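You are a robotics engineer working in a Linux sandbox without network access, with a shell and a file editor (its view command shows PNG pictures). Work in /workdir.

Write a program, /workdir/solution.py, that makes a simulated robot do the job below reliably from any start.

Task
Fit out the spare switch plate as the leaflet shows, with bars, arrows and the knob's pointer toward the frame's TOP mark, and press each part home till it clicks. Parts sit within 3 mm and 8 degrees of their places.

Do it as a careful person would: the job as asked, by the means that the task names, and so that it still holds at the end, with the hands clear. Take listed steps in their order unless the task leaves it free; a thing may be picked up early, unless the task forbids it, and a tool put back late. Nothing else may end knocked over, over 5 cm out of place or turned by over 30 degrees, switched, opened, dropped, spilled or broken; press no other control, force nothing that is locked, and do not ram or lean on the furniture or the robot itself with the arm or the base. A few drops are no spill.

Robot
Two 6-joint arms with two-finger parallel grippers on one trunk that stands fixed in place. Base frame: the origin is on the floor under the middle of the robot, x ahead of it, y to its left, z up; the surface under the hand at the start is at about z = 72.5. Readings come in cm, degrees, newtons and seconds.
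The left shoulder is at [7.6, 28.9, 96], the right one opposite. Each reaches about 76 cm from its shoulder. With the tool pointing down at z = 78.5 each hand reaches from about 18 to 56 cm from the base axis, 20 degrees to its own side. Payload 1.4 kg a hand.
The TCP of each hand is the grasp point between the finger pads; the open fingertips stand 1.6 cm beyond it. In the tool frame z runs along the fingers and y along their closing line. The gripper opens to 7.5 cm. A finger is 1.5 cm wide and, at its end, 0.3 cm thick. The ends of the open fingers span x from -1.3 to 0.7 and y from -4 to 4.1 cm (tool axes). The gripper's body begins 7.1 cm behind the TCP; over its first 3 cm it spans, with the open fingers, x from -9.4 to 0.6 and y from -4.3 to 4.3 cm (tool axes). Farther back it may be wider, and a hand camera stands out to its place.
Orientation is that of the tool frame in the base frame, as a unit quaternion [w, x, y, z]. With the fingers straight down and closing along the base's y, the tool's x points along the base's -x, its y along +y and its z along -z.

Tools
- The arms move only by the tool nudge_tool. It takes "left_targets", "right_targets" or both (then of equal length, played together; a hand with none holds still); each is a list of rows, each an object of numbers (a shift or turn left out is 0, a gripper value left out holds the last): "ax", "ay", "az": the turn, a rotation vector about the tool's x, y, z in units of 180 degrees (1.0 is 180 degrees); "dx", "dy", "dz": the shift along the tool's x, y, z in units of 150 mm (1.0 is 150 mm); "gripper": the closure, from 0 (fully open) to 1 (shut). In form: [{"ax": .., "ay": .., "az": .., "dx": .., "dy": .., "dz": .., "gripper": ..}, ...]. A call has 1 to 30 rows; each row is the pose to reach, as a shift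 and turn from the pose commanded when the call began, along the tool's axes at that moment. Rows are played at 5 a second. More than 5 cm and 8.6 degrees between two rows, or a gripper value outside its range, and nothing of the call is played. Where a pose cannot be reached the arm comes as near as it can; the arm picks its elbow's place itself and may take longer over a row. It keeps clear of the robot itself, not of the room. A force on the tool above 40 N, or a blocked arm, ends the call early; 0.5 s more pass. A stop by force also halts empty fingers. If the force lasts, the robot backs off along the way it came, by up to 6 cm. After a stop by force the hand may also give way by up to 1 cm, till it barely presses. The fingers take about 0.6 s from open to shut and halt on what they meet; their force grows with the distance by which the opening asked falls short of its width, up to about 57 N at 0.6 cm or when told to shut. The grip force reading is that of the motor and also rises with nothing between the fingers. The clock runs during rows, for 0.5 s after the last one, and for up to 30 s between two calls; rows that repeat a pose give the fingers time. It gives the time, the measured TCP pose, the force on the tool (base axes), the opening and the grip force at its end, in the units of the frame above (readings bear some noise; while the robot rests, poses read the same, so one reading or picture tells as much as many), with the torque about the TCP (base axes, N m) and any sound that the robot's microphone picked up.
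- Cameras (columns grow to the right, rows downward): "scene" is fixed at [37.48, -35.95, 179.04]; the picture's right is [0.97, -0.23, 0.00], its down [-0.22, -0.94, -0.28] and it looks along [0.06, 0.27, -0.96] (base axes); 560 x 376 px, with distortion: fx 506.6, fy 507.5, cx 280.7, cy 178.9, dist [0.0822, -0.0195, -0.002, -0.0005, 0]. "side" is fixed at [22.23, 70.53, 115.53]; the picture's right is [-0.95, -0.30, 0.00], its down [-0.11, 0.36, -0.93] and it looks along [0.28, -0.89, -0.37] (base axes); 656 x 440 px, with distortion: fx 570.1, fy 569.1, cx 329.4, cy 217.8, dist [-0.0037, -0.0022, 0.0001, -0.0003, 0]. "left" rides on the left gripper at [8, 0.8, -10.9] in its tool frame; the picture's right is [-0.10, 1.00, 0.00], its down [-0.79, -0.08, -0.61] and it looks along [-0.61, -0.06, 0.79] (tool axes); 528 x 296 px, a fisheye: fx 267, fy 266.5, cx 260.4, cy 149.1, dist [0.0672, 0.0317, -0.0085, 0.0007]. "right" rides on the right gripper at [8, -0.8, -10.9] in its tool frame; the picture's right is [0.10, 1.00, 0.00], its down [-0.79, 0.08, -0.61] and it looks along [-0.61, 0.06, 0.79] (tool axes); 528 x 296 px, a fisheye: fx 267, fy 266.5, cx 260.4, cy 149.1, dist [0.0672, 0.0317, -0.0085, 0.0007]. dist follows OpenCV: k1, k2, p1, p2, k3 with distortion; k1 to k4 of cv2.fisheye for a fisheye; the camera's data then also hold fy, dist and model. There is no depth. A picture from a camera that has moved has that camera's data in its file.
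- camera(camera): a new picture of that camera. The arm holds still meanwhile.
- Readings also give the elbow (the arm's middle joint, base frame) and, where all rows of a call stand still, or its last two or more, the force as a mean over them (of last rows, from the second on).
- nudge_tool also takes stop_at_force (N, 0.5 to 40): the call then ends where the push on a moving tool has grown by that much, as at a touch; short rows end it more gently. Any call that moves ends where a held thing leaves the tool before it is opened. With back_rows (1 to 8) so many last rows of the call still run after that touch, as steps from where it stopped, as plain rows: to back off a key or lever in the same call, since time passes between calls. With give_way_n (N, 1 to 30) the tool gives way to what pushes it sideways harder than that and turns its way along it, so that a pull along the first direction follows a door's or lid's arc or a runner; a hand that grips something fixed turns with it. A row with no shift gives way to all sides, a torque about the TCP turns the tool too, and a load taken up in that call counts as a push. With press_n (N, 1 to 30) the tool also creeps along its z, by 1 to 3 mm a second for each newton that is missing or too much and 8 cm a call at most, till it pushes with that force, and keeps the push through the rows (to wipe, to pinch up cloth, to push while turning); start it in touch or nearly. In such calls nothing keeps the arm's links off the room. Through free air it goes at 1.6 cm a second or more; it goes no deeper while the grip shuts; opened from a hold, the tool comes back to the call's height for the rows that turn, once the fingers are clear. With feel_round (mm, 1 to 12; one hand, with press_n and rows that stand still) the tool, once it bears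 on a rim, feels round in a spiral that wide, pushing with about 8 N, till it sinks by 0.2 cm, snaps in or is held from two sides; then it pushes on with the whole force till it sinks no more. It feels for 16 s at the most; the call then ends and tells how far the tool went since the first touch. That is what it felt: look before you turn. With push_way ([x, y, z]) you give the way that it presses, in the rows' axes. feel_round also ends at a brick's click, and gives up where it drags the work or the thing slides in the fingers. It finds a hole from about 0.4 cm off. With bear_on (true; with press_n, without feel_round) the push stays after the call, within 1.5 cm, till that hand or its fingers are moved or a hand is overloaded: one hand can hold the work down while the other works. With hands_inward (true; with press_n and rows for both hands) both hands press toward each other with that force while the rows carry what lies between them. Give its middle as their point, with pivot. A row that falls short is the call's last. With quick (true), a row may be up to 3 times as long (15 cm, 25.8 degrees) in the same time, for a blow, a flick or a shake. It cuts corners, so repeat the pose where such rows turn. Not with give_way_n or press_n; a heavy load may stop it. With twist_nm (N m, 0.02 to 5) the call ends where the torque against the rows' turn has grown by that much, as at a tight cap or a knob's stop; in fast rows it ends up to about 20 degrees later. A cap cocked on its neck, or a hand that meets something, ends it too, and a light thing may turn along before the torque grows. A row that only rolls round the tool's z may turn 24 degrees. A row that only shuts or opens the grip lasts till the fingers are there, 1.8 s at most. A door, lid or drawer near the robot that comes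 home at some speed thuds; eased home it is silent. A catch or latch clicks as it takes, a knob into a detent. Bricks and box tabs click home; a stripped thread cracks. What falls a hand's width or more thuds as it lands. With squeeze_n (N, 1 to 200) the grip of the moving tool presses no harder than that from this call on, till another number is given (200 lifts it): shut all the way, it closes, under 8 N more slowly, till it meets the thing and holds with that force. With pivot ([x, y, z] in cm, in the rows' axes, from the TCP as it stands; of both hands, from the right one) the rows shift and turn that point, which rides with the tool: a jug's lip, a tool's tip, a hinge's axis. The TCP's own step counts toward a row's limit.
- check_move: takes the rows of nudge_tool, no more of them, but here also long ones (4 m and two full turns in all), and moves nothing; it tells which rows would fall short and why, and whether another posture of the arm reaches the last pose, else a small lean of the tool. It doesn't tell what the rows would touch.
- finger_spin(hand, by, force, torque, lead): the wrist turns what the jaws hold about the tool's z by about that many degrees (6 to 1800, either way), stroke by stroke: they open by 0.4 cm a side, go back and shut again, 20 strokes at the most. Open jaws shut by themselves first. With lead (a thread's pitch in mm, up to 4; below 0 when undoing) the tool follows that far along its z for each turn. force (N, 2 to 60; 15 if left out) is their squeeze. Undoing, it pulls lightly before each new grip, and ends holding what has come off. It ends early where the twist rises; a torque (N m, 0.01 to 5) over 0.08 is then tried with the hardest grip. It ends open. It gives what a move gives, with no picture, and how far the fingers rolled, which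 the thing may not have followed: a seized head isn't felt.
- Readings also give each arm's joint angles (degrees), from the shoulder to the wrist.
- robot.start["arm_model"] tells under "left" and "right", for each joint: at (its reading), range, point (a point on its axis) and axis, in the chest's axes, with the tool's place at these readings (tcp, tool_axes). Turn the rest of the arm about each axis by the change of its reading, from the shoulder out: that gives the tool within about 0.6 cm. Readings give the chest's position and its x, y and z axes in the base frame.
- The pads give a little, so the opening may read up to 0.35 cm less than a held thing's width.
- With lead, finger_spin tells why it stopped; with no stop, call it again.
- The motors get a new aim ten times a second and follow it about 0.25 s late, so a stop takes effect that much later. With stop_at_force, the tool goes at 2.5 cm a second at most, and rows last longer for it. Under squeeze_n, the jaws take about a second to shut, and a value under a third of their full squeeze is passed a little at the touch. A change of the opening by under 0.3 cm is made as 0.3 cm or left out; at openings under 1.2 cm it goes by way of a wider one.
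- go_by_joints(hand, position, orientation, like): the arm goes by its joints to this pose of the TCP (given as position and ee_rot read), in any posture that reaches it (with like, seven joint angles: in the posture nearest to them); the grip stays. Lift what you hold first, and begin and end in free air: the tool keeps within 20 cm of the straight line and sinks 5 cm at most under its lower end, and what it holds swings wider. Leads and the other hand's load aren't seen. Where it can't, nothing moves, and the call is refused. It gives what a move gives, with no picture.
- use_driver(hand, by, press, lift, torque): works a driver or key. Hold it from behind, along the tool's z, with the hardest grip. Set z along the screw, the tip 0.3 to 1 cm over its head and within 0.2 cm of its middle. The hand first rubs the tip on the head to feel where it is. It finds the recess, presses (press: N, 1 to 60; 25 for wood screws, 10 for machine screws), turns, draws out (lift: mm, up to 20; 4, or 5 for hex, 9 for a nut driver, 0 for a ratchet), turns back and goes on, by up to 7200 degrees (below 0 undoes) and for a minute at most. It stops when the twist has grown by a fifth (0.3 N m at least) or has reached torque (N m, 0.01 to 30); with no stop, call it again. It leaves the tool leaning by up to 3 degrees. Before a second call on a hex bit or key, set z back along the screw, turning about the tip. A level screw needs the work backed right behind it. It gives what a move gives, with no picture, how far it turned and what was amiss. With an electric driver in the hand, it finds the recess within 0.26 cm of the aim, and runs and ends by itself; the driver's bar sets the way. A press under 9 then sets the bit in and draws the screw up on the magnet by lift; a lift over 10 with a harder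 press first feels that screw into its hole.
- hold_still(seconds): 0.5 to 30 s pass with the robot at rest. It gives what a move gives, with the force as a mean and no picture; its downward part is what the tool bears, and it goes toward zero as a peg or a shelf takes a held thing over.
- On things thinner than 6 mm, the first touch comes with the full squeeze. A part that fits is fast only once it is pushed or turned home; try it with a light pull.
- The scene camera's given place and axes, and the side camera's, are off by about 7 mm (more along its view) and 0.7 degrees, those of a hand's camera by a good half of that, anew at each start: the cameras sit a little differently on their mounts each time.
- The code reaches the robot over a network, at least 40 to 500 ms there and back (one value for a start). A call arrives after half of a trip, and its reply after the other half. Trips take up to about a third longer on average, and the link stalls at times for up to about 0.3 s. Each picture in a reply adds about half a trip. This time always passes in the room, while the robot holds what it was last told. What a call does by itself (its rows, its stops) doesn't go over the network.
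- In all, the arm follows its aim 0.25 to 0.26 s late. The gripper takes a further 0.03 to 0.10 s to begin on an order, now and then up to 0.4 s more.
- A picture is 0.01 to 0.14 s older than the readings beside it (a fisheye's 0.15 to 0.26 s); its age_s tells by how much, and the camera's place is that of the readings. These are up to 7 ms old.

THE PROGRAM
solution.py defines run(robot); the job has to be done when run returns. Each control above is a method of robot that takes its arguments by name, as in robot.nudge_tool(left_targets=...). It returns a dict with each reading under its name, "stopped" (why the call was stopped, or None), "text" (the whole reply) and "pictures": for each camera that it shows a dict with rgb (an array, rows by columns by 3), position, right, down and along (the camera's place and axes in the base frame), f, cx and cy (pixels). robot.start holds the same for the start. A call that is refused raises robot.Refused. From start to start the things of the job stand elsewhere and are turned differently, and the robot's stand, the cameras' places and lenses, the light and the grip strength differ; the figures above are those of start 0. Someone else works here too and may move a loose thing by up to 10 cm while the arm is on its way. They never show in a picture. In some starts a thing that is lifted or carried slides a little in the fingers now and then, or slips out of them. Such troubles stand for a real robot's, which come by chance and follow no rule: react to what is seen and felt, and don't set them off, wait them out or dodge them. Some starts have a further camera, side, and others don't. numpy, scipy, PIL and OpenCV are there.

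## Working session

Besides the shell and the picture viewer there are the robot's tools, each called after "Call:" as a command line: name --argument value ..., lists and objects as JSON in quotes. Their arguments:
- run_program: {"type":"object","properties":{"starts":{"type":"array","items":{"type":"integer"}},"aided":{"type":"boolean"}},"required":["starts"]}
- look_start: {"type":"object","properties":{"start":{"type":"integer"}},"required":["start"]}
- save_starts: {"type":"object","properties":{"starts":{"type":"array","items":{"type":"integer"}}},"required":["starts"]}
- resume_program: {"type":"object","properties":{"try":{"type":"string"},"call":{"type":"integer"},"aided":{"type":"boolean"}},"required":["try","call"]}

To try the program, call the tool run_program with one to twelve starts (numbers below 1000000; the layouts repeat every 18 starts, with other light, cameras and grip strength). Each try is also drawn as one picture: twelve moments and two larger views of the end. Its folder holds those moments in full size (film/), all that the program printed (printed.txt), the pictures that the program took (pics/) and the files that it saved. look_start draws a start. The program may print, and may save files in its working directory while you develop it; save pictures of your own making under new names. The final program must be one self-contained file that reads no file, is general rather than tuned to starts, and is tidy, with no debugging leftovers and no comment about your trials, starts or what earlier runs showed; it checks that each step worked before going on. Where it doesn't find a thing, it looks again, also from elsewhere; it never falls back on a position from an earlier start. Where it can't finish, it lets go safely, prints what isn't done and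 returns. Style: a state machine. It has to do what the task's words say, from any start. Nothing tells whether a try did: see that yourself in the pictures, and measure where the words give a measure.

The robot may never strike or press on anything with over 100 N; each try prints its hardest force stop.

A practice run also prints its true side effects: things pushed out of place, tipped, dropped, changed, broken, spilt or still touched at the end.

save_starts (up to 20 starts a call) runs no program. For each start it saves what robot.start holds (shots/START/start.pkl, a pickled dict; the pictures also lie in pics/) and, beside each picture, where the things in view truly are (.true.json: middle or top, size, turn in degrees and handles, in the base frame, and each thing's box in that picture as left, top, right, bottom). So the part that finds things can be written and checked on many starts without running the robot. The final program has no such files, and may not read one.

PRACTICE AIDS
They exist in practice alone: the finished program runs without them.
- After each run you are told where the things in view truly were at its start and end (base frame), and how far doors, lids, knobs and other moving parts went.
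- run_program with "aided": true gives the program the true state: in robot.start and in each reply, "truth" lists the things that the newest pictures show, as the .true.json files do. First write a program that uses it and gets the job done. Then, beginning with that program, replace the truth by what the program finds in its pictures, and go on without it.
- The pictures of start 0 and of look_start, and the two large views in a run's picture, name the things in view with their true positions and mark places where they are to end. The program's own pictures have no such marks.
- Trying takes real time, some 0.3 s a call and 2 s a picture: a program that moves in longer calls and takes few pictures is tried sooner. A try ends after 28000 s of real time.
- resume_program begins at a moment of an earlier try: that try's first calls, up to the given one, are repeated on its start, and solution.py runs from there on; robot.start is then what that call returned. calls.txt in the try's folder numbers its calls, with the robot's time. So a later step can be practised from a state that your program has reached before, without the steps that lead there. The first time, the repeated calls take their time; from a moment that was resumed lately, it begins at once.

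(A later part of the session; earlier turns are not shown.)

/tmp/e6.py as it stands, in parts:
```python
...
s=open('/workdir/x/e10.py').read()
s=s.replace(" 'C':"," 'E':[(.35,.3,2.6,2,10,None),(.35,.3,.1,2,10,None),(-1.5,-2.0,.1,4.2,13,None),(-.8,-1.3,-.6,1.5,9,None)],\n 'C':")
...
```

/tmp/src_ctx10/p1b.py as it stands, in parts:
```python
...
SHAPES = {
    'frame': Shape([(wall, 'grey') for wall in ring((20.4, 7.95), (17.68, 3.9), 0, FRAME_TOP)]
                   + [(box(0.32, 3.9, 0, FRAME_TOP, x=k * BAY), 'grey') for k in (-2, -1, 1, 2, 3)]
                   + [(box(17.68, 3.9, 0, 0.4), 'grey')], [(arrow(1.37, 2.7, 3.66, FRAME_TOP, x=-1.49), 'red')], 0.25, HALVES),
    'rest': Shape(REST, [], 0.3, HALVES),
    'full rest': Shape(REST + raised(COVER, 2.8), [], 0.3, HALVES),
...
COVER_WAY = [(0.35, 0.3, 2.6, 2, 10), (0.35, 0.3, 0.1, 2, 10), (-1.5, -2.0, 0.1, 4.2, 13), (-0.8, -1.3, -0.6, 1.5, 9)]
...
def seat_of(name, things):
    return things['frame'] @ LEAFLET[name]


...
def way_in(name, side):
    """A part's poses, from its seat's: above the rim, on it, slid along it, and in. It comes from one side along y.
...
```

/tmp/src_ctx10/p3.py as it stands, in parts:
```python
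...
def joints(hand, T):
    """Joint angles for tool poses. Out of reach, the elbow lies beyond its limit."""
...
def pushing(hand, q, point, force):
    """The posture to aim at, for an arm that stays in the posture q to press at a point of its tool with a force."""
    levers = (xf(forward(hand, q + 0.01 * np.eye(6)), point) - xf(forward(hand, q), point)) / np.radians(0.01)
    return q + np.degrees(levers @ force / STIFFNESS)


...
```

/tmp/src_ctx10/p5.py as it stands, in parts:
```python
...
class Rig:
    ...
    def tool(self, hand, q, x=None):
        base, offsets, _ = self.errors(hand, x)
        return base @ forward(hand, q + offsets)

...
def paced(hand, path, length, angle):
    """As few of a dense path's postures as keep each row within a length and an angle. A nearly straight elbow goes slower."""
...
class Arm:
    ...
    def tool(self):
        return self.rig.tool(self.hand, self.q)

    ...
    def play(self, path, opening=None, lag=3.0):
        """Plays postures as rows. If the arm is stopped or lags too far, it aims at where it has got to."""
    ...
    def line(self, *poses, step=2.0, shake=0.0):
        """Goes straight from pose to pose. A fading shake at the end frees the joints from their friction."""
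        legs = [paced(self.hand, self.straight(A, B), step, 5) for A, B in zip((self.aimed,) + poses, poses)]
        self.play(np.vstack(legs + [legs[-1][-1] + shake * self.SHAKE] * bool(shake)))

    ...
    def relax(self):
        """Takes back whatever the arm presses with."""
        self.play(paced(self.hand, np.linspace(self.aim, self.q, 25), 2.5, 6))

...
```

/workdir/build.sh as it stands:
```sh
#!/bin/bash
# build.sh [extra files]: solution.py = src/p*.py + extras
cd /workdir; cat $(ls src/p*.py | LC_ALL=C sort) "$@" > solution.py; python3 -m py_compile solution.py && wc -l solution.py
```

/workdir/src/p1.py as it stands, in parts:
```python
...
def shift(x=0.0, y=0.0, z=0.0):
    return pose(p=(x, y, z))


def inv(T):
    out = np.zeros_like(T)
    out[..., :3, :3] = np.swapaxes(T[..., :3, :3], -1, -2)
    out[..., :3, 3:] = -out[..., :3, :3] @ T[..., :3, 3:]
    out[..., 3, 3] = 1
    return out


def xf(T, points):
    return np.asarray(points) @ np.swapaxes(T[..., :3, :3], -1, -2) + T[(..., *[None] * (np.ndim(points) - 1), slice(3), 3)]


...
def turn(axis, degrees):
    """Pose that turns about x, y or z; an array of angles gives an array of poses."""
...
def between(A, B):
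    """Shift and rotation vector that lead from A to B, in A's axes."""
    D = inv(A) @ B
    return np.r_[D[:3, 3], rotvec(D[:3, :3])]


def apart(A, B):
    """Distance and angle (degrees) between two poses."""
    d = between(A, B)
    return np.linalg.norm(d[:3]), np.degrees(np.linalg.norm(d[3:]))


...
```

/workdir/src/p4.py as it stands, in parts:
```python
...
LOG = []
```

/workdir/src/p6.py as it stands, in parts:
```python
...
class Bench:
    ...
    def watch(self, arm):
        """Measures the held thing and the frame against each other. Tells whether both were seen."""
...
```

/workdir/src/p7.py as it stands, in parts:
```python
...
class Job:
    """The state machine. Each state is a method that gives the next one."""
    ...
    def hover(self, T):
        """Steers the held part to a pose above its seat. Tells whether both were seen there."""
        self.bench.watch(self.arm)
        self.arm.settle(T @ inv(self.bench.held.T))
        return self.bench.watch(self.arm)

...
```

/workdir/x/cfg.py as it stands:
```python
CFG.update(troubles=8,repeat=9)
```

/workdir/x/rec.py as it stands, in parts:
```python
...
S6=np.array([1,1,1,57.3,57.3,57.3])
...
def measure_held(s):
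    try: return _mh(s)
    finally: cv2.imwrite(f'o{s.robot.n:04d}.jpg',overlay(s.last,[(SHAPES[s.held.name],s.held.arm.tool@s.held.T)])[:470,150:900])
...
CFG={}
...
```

```bash
cd /workdir && cat x/e10.py x/e11.py; cat runs/034_start26/printed.txt | cut -c1-220 | head -60; cat ed.py
```

```text
def cover_way(side, sx, sy, steps):
    """steps: (x, y, z, slant y, slant x, force or None), x and y counted from the start's side"""
    return [(shift(x, side*y, z) @ turn('y', a) @ turn('x', -b*side), None if F is None else np.array([F[0], side*F[1], F[2]],float)) for x,y,z,a,b,F in steps]
WAYS={
 'old':[(.25,.35,2.6,1.5,6,None),(.25,.35,.4,1.5,6,None),(-.9,-.9,.4,1.5,6,None),(-.3,-.3,-.2,0,6,None)],
 'B':[(.25,.3,2.6,1.5,10,None),(.25,.3,.1,1.5,10,None),(-1.0,-1.8,.1,3.2,13,None),(-.5,-1.2,-.6,1,9,None)],
 'E':[(.35,.3,2.6,2,10,None),(.35,.3,.1,2,10,None),(-1.5,-2.0,.1,4.2,13,None),(-.8,-1.3,-.6,1.5,9,None)],
 'C':[(.25,.3,2.6,1.5,10,None),(.25,.3,.9,1.5,10,(0,0,-3)),(-.2,-.1,.85,1.5,10,(-2.5,-4,-2.5)),(-.2,-.1,.45,0,6,(-1,-2.5,-4))],
 'D':[(.3,.3,2.6,2,10,None),(.3,.3,1.0,2,10,(0,0,-3)),(.3,-.1,.95,2,10,(0,-4,-2.5)),(-.2,-.1,.85,1.5,10,(-3,-3,-2.5)),(-.2,-.1,.45,0,6,(-1,-2.5,-4))],
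}
def trial(s):
    b,arm=s.bench,s.arm; seat=seat_of('cover',s.things); 
    twin=min(SHAPES['cover'].twins,key=lambda t:apart(seat@t,s.way[-1])[1]); side=np.sign((inv(seat)@s.way[0])[1,3])
    for key in CFG['ways']:
        W=cover_way(side,0,0,WAYS[key]); s.hover(seat@W[0][0]@twin); T=b.held.T; out=[]
        for k,(P,F) in enumerate(W[1:]):
            tool=seat@P@twin@inv(T); q=s.rig.joints(arm.hand,tool)
            if F is not None: q=pushing(arm.hand,q,xf(inv(tool)@seat@P,(3,side*2.5,0)),seat[:3,:3]@F)
            arm.play(paced(arm.hand,np.linspace(arm.aim,q,25),.35,5),lag=9)
            if k==0 or k==len(W)-3: out.append((between(seat,arm.tool@T@inv(twin))*S6*[1,side,1,-side,1,1])[:5])
        b.watch(arm); LOG.clear()
        builtins.print(key,*out,'SEEN',between(seat,arm.tool@b.held.T@inv(twin))*S6*[1,side,1,-side,1,1],arm.reply[arm.hand+'_contact_force'])
        arm.line(shift(z=2.2)@arm.tool,step=.8)
    raise Stop
trial.__name__='insert'; Job.insert=trial

def choose(s):
    s.name='blank'; return s.survey
Job.choose=choose
def trial(s):
    b=s.bench; name='blank'; shape=SHAPES[name]
    for k,(tilt,roll,F) in enumerate([(45,90,3),(45,90,7),(0,0,4),(40,0,4),(45,45,4),(-20,0,4),(45,-90,4)]):
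        T=s.things[name]; mid=xf(T,shape.centre); long=T[:3,1]*(1 if (T[0,1]>0)==(k%2==0) else -1)
        hand='left' if mid[1]>0 else 'right'; arm=s.arm=b.arms[hand]
        heading=np.degrees(np.arctan2(*(mid-SHOULDERS[hand])[1::-1]))
        body=xf(T,(0,0,1.2)); tip=np.r_[(body-long*.9)[:2],TABLE+2.1]
        tool=pose(p=tip)@turn('z',heading)@turn('y',-tilt)@DOWN@turn('z',roll)@shift(z=-TIP)
        q=s.rig.joints(hand,tool)
        if leeway(q)<3 or b.relief(name).tool_gap(tool[None],0,.3)[0]<.5: builtins.print('skip',tilt,roll,q); continue
        b.travel(arm,s.rig.joints(hand,shift(z=4.5)@tool),0); arm.settle(shift(z=1.2)@tool); arm.line(shift(z=-.8)@tool,step=.5)
        way=long*2.5; ps=paced(hand,arm.straight(tool,pose(p=way)@tool),.3,3)
        aims=[pushing(hand,p,TIP*UP,-F*UP) for p in [q,*ps]]
        arm.play(np.linspace(arm.aim,aims[0],8),lag=np.inf); a=xf(arm.tool,TIP*UP); f=arm.reply[hand+'_contact_force']
        arm.play(aims,lag=np.inf); e=xf(arm.tool,TIP*UP); arm.relax(); arm.line(shift(z=4.5)@arm.tool,step=1)
        a2,q2=b.viewpoint(mid,[arm],steepness=70); b.travel(a2,q2,7.5); ok=b.observe(a2,name,True)
        builtins.print(tilt,roll,F,'landed',a-tip,f,'tip moved',e-a,'part moved',xf(s.things[name],shape.centre)-mid if ok else None,'way',way)
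        if not ok: break
    raise Stop
trial.__name__='grasp'; Job.grasp=trial
B [0.34 0.58 1.15 9.47 1.42] [-0.25 -0.2   0.85  9.39  2.01] SEEN [-0.11  0.06  0.72  5.27  0.78  0.01] [1.1, -1.0, 3.2]
E [0.37 0.43 1.17 9.52 1.98] [-0.39 -0.28  1.    9.44  2.08] SEEN [-0.17  0.04  0.73  5.27  0.75 -0.12] [-0.1, -2.5, 2.9]
D [ 0.14  0.04  1.12 10.34  2.19] [-0.44 -0.36  0.73 10.42  2.29] SEEN [-0.17 -0.17  0.5   6.62  0.19 -0.08] [4.7, -1.7, 4.0]
B [0.27 0.41 0.87 9.53 1.25] [-0.29 -0.32  0.66 10.02  1.43] SEEN [-0.17 -0.15  0.42  6.56  0.17  0.01] [1.8, -1.8, 4.4]
E [0.5  0.41 0.98 9.6  2.03] [-0.42 -0.34  0.67  9.52  1.93] SEEN [-0.17 -0.12  0.36  6.82  0.4  -0.3 ] [1.1, -1.3, 2.5]
D [ 0.22 -0.26  0.48 11.2   2.11] [-0.44 -0.39  0.44 10.63  2.17] SEEN [-0.13 -0.15  0.43  6.77 -0.28 -0.22] [4.6, -1.3, 5.2]
B [0.33 0.47 0.85 9.63 1.52] [-0.34 -0.32  0.56  9.79  1.99] SEEN [-0.17 -0.14  0.45  6.68  0.44 -0.09] [3.6, -0.9, 2.8]
E [0.27 0.43 1.02 9.41 1.84] [-0.4  -0.35  0.74  9.24  1.8 ] SEEN [-0.19 -0.12  0.38  6.81  0.64  0.24] [2.0, -2.0, 4.2]
D [ 0.15 -0.13  0.86 10.81  2.43] [-0.48 -0.39  0.57 10.4   2.66] SEEN [-0.17 -0.23  0.6   5.79  0.86 -0.14] [2.8, -2.7, 4.8]
cover @484: sv lk gr ca <STOPPED>
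def sub(f,a,b,n=1):
    f='/workdir/src/'+f+'.py'; s=open(f).read(); assert s.count(a)>=1,(f,a); open(f,'w').write(s.replace(a,b) if n==0 else s.replace(a,b,n))
def swap(f,a,b,new):
    """replace from the start of a up to (not including) b"""
    f='/workdir/src/'+f+'.py'; s=open(f).read(); i=s.index(a); j=s.index(b,i+1) if b else len(s); open(f,'w').write(s[:i]+new+s[j:])
```

```bash
cd /workdir && cat > x/e12.py <<'E'

WAYS={
 'E':[(.35,.3,2.6,2,10),(.35,.3,.1,2,10),(-1.5,-2.0,.1,4.2,13),(-.8,-1.3,-.6,1.5,9)],
 'F':[(.75,.3,2.6,2,10),(.75,.3,.1,2,10),(-1.5,-2.0,.1,4.2,13),(-.8,-1.3,-.6,1.5,9)],
 'G':[(1.1,.4,2.6,2.5,10),(1.1,.4,.1,2.5,10),(-1.5,-2.0,.1,4.2,13),(-.8,-1.3,-.6,1.5,9)],
 'H':[(.8,.3,2.6,2,10),(.8,.3,.1,2,10),(.8,-1.8,.1,2.5,13),(-1.5,-1.8,.1,4.2,13),(-.8,-1.3,-.6,1.5,9)],
}
def trial(s):
    b,arm=s.bench,s.arm; seat=seat_of('cover',s.things)
    twin=min(SHAPES['cover'].twins,key=lambda t:apart(seat@t,s.way[-1])[1]); side=np.sign((inv(seat)@s.way[0])[1,3])
    rel=lambda: (between(seat,arm.tool@b.held.T@inv(twin))*S6*[1,side,1,-side,1,1])
    for key in CFG['ways']:
        COVER_WAY[:]=WAYS[key]; way=seat@way_in('cover',side)@twin
        moved=b.measure_held(); s.hover(way[0]); T=b.held.T
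        arm.line(way[1]@inv(T),step=.35); on=rel()
        arm.line(*way[2:]@inv(T),step=.35); end=rel()
        ok=b.watch(arm); LOG.clear()
        builtins.print(key,'moved',np.round(moved or -1,2),'ON',on[:5],'END',end[:5],'SEEN',ok,rel(),arm.reply[arm.hand+'_contact_force'])
        arm.line(shift(z=2.5)@arm.tool,step=.8)
    raise Stop
trial.__name__='insert'; Job.insert=trial
E
echo "CFG.update(troubles=2,resume=('038_start51',496),ways='FGHFGHEFGH')" > x/cfg.py; ./build.sh x/rec.py x/cfg.py x/e12.py
```

```text
2062 solution.py
```

Call:
resume_program --try "038_start51" --call 496

```text
start 51: the program ran to its end; ended at 1078 s after 137 calls; force stops 0; side effects: plate cover is still touched; picture: runs/039_start51/film.png
truly, at the start (base frame, cm): socket module middle [33.0, -16.9, 74.1], turned -19.0 degrees; fan regulator middle [41.0, 13.4, 74.5], turned 37.0 degrees; blank module middle [29.6, -32.4, 73.5], turned 152.0 degrees; blue switch module middle [30.1, -9.1, 73.5], turned 39.0 degrees; blue barred rocker middle [58.5, -38.7, 74.6], turned -110.0 degrees; yellow switch module middle [42.7, -19.9, 73.5], turned -83.0 degrees; yellow barred rocker middle [62.0, -29.0, 74.6], turned -110.0 degrees; red switch module middle [45.3, -31.0, 73.5], turned -52.0 degrees; red barred rocker middle [60.2, -33.8, 74.6], turned -110.0 degrees; regulator knob middle [55.5, 16.9, 73.2], turned -94.0 degrees; socket guard middle [67.2, -20.8, 73.6], turned -36.0 degrees; plate cover middle [62.1, -2.1, 75.7], turned -85.0 degrees; cover rest middle [62.1, -2.1, 73.9], turned -85.0 degrees
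truly, at the end (base frame, cm): socket module middle [48.0, 4.5, 75.7], turned -90.0 degrees; fan regulator middle [48.0, -2.2, 76.2], turned -90.0 degrees; blank module middle [48.0, -10.1, 75.7], turned -91.0 degrees; blue switch module middle [48.0, 1.2, 75.9], turned -90.0 degrees; blue barred rocker middle [58.5, -38.7, 74.6], turned -110.0 degrees; yellow switch module middle [48.0, -5.6, 75.9], turned -90.0 degrees; yellow barred rocker middle [62.0, -29.0, 74.6], turned -110.0 degrees; red switch module middle [48.0, -7.8, 75.9], turned -90.0 degrees; red barred rocker middle [60.2, -33.8, 74.6], turned -110.0 degrees; regulator knob middle [55.5, 16.9, 73.2], turned -94.0 degrees; socket guard middle [67.2, -20.8, 73.6], turned -36.0 degrees; plate cover middle [47.8, -1.9, 79.8], turned -91.0 degrees; cover rest middle [62.1, -2.1, 73.9], turned -85.0 degrees; rocker board middle [60.2, -33.8, 73.5], turned -110.0 degrees; switch plate leaflet middle [86.8, -16.0, 85.8], turned -106.0 degrees
F moved 0.12 ON [0.69 0.43 1.09 9.66 2.08] END [ 0.22 -0.27  0.68  7.53  0.48] SEEN True [ 0.4  -0.03  0.85  5.39 -0.86 -0.84] [0.2, -3.8, 4.8]
G moved 0.1 ON [1.04 0.49 1.39 9.42 2.82] END [ 0.43 -0.26  0.87  7.62 -0.09] SEEN True [ 0.58 -0.09  0.92  6.56 -0.79 -1.24] [2.8, -1.8, 5.2]
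H moved 0.02 ON [0.8  0.44 1.27 9.84 2.2 ] END [ 0.42 -0.25  0.88  7.6  -0.05] SEEN True [ 0.58 -0.    0.92  6.53 -0.52 -1.62] [1.2, -3.4, 4.8]
F moved 0.11 ON [0.73 0.44 1.27 9.54 2.24] END [ 0.37  0.08  0.94  6.43 -0.39] SEEN True [ 0.48  0.24  1.    5.99 -0.85 -1.2 ] [1.5, -0.7, 5.1]
G moved 0.16 ON [1.08 0.52 1.09 9.76 2.51] END [ 0.14 -0.1   0.82  7.56  0.48] SEEN True [ 0.41  0.07  0.89  7.   -0.61 -1.38] [1.6, -2.0, 4.9]
H moved 0.15 ON [0.82 0.49 1.15 9.74 2.01] END [ 0.15 -0.18  0.84  7.01  0.1 ] SEEN True [ 0.32 -0.02  0.77  6.57  0.11 -0.97] [0.9, -1.7, 4.3]
E moved 0.16 ON [0.03 0.89 1.45 8.17 2.41] END [-0.7   0.31  0.99  5.37  1.1 ] SEEN True [-0.5   0.48  1.18  4.32 -0.9  -0.9 ] [1.9, 0.3, 1.1]
F moved 0.13 ON [0.52 0.57 1.05 9.65 2.27] END [ 0.2  -0.09  0.75  7.23  0.62] SEEN True [ 0.34  0.02  0.82  6.67 -0.01 -1.4 ] [0.2, -2.4, 3.2]
G moved 0.02 ON [0.96 0.53 1.12 9.44 2.76] END [ 0.14 -0.16  0.79  7.14  0.44] SEEN True [ 0.36  0.04  0.88  6.11 -0.84 -1.11] [-0.3, -3.8, 5.1]
H moved 0.02 ON [0.73 0.41 0.97 9.44 2.11] END [ 0.13 -0.06  0.83  6.83  0.6 ] SEEN True [ 0.36  0.08  0.92  5.72 -0.56 -1.32] [1.2, -2.7, 4.5]
 <STOPPED>
```

```bash
cd /workdir && cat > x/e12.py <<'E'

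def cover_way(side, steps):
    return [(shift(x, side*y, z) @ turn('y', a) @ turn('x', -b*side), np.array([F[0], side*F[1], F[2]],float)) for x,y,z,a,b,F in steps]
O=(0,0,0)
WAYS={
 'E':[(.35,.3,2.6,2,10,O),(.35,.3,.1,2,10,O),(-1.5,-2.0,.1,4.2,13,O),(-.8,-1.3,-.6,1.5,9,O)],
 'P':[(.75,.3,2.6,2,10,O),(.75,.3,.1,2,10,O),(-2.6,-2.0,.3,5.5,13,O),(-1.6,-1.3,-.6,2.5,9,O)],
 'Q':[(.75,.5,2.6,2,10,O),(.75,.5,1.0,2,10,(0,0,-3)),(-.2,-.1,.85,1.5,10,(-4.5,-3,-2)),(-.2,-.1,.45,0,6,(-3,-2.5,-4))],
 'R':[(.75,.5,2.6,2,10,O),(.75,.5,1.0,2,10,(0,0,-3)),(-.2,-.1,.85,1.5,10,(-6.5,-3,-2)),(-.2,-.1,.45,0,6,(-4,-2.5,-4))],
 'S':[(.75,.5,2.6,2,10,O),(.75,.5,1.0,2,10,(0,0,-3)),(-.2,.4,.9,2,10,(-4.5,0,-2)),(-.2,-.1,.85,1.5,10,(-4,-4,-2)),(-.2,-.1,.45,0,6,(-2.5,-2.5,-4))],
}
def trial(s):
    b,arm=s.bench,s.arm; seat=seat_of('cover',s.things)
    twin=min(SHAPES['cover'].twins,key=lambda t:apart(seat@t,s.way[-1])[1]); side=np.sign((inv(seat)@s.way[0])[1,3])
    rel=lambda: (between(seat,arm.tool@b.held.T@inv(twin))*S6*[1,side,1,-side,1,1])
    for key in CFG['ways']:
        W=cover_way(side,WAYS[key]); moved=b.measure_held(); s.hover(seat@W[0][0]@twin); T=b.held.T; out=[]
        for k,(P,F) in enumerate(W[1:]):
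            tool=seat@P@twin@inv(T); q=pushing(arm.hand,s.rig.joints(arm.hand,tool),xf(inv(tool)@seat@P,CFG.get('at',(3,2.5,0))*np.array([1,side,1])),seat[:3,:3]@F)
            arm.play(paced(arm.hand,np.linspace(arm.aim,q,25),.35,5),lag=9); out.append(rel()[:5])
        ok=b.watch(arm); LOG.clear()
        builtins.print(key,'moved',np.round(moved or -1,2),'ON',out[0],'SLID',out[-2],'SEEN',ok,rel(),arm.reply[arm.hand+'_contact_force'])
        arm.relax(); arm.line(shift(z=2.5)@arm.tool,step=.8)
    raise Stop
trial.__name__='insert'; Job.insert=trial
E
echo "CFG.update(troubles=2,resume=('038_start51',496),ways='QSRPQSRPQSRP')" > x/cfg.py; ./build.sh x/rec.py x/cfg.py x/e12.py
```

```text
2066 solution.py
```

Call:
resume_program --try "038_start51" --call 496

```text
start 51: the program ran to its end; ended at 1166 s after 197 calls; force stops 0; side effects: plate cover is still touched; picture: runs/040_start51/film.png
truly, at the start (base frame, cm): socket module middle [33.0, -16.9, 74.1], turned -19.0 degrees; fan regulator middle [41.0, 13.4, 74.5], turned 37.0 degrees; blank module middle [29.6, -32.4, 73.5], turned 152.0 degrees; blue switch module middle [30.1, -9.1, 73.5], turned 39.0 degrees; blue barred rocker middle [58.5, -38.7, 74.6], turned -110.0 degrees; yellow switch module middle [42.7, -19.9, 73.5], turned -83.0 degrees; yellow barred rocker middle [62.0, -29.0, 74.6], turned -110.0 degrees; red switch module middle [45.3, -31.0, 73.5], turned -52.0 degrees; red barred rocker middle [60.2, -33.8, 74.6], turned -110.0 degrees; regulator knob middle [55.5, 16.9, 73.2], turned -94.0 degrees; socket guard middle [67.2, -20.8, 73.6], turned -36.0 degrees; plate cover middle [62.1, -2.1, 75.7], turned -85.0 degrees; cover rest middle [62.1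, -2.1, 73.9], turned -85.0 degrees
truly, at the end (base frame, cm): socket module middle [48.0, 4.5, 75.7], turned -90.0 degrees; fan regulator middle [48.0, -2.2, 76.2], turned -90.0 degrees; blank module middle [48.0, -10.1, 75.7], turned -90.0 degrees; blue switch module middle [48.0, 1.2, 75.9], turned -90.0 degrees; blue barred rocker middle [58.5, -38.7, 74.6], turned -110.0 degrees; yellow switch module middle [48.0, -5.6, 75.9], turned -90.0 degrees; yellow barred rocker middle [62.0, -29.0, 74.6], turned -110.0 degrees; red switch module middle [48.0, -7.8, 75.9], turned -90.0 degrees; red barred rocker middle [60.2, -33.8, 74.6], turned -110.0 degrees; regulator knob middle [55.5, 16.9, 73.2], turned -94.0 degrees; socket guard middle [67.2, -20.8, 73.6], turned -36.0 degrees; plate cover middle [48.2, -2.2, 79.8], turned -92.0 degrees; cover rest middle [62.1, -2.1, 73.9], turned -85.0 degrees; rocker board middle [60.2, -33.8, 73.5], turned -110.0 degrees; switch plate leaflet middle [86.8, -16.0, 85.8], turned -106.0 degrees
Q moved 0.11 ON [ 0.9   0.18  1.07 10.55  1.95] SLID [-0.   -0.46  0.73 11.3   1.77] SEEN False [-0.13 -0.28  0.68  7.56  0.28  0.  ] [3.1, -3.3, 7.5]
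S moved 0.49 ON [ 1.    0.23  1.16 10.58  1.1 ] SLID [-0.03 -0.45  0.92 11.16  1.26] SEEN True [ 0.21 -0.06  0.88  5.09 -1.48 -0.2 ] [2.4, -3.2, 7.7]
R moved 0.07 ON [ 1.02  0.08  0.98 10.68  1.6 ] SLID [-0.14 -0.4   0.75 10.88  2.21] SEEN True [ 0.3  -0.07  0.96  5.07 -2.15 -0.51] [2.9, -5.9, 5.3]
P moved 0.07 ON [0.72 0.5  0.98 9.53 2.19] SLID [ 0.06 -0.02  0.82  9.17  1.61] SEEN True [ 0.3   0.18  0.87  6.23 -0.39 -2.1 ] [2.3, -2.3, 5.0]
Q moved 0.01 ON [ 0.97  0.23  0.9  10.72  1.59] SLID [-0.06 -0.32  0.76 11.05  1.69] SEEN True [-1.4  -0.42  0.85  6.09  2.23  1.22] [0.8, -1.7, 4.4]
S moved 0.58 ON [ 0.94  0.11  0.97 10.98  1.37] SLID [-0.2  -0.3   0.81 11.03  1.88] SEEN True [ 0.09 -0.05  1.    5.87 -1.42 -0.38] [4.9, -2.7, 5.8]
R moved 0.21 ON [ 0.97  0.11  0.98 10.8   1.64] SLID [-0.56 -0.31  0.91 10.5   2.71] SEEN True [-0.1  -0.05  1.    5.66 -0.61 -0.14] [4.4, -4.4, 4.7]
P moved 0.05 ON [0.59 0.43 0.95 9.37 2.2 ] SLID [-0.4   0.1   0.93  9.51  2.44] SEEN True [-0.1   0.37  0.99  6.7   0.71 -2.17] [1.3, -3.7, 5.3]
Q moved 0.02 ON [ 0.92  0.    0.96 10.92  1.37] SLID [-0.47 -0.29  0.92 10.47  2.11] SEEN True [-0.13  0.01  1.    6.16  0.08 -0.41] [2.9, -4.3, 5.5]
S moved 0.2 ON [ 0.83  0.08  0.88 10.71  1.68] SLID [-0.48 -0.47  0.8  10.73  2.22] SEEN True [-0.21 -0.03  0.99  6.27 -0.31 -0.07] [4.5, -1.9, 4.6]
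R moved 0.14 ON [ 0.93  0.14  0.91 11.02  1.7 ] SLID [-0.6  -0.32  0.96 10.48  2.88] SEEN True [-0.18 -0.02  1.04  5.93  0.29 -0.12] [4.6, -5.3, 4.6]
P moved 0.1 ON [0.51 0.58 0.8  9.22 2.29] SLID [-0.6   0.25  0.8   8.77  2.61] SEEN True [-0.21  0.56  0.96  7.89  0.72 -1.38] [2.8, -3.8, 3.9]
 <STOPPED>
```

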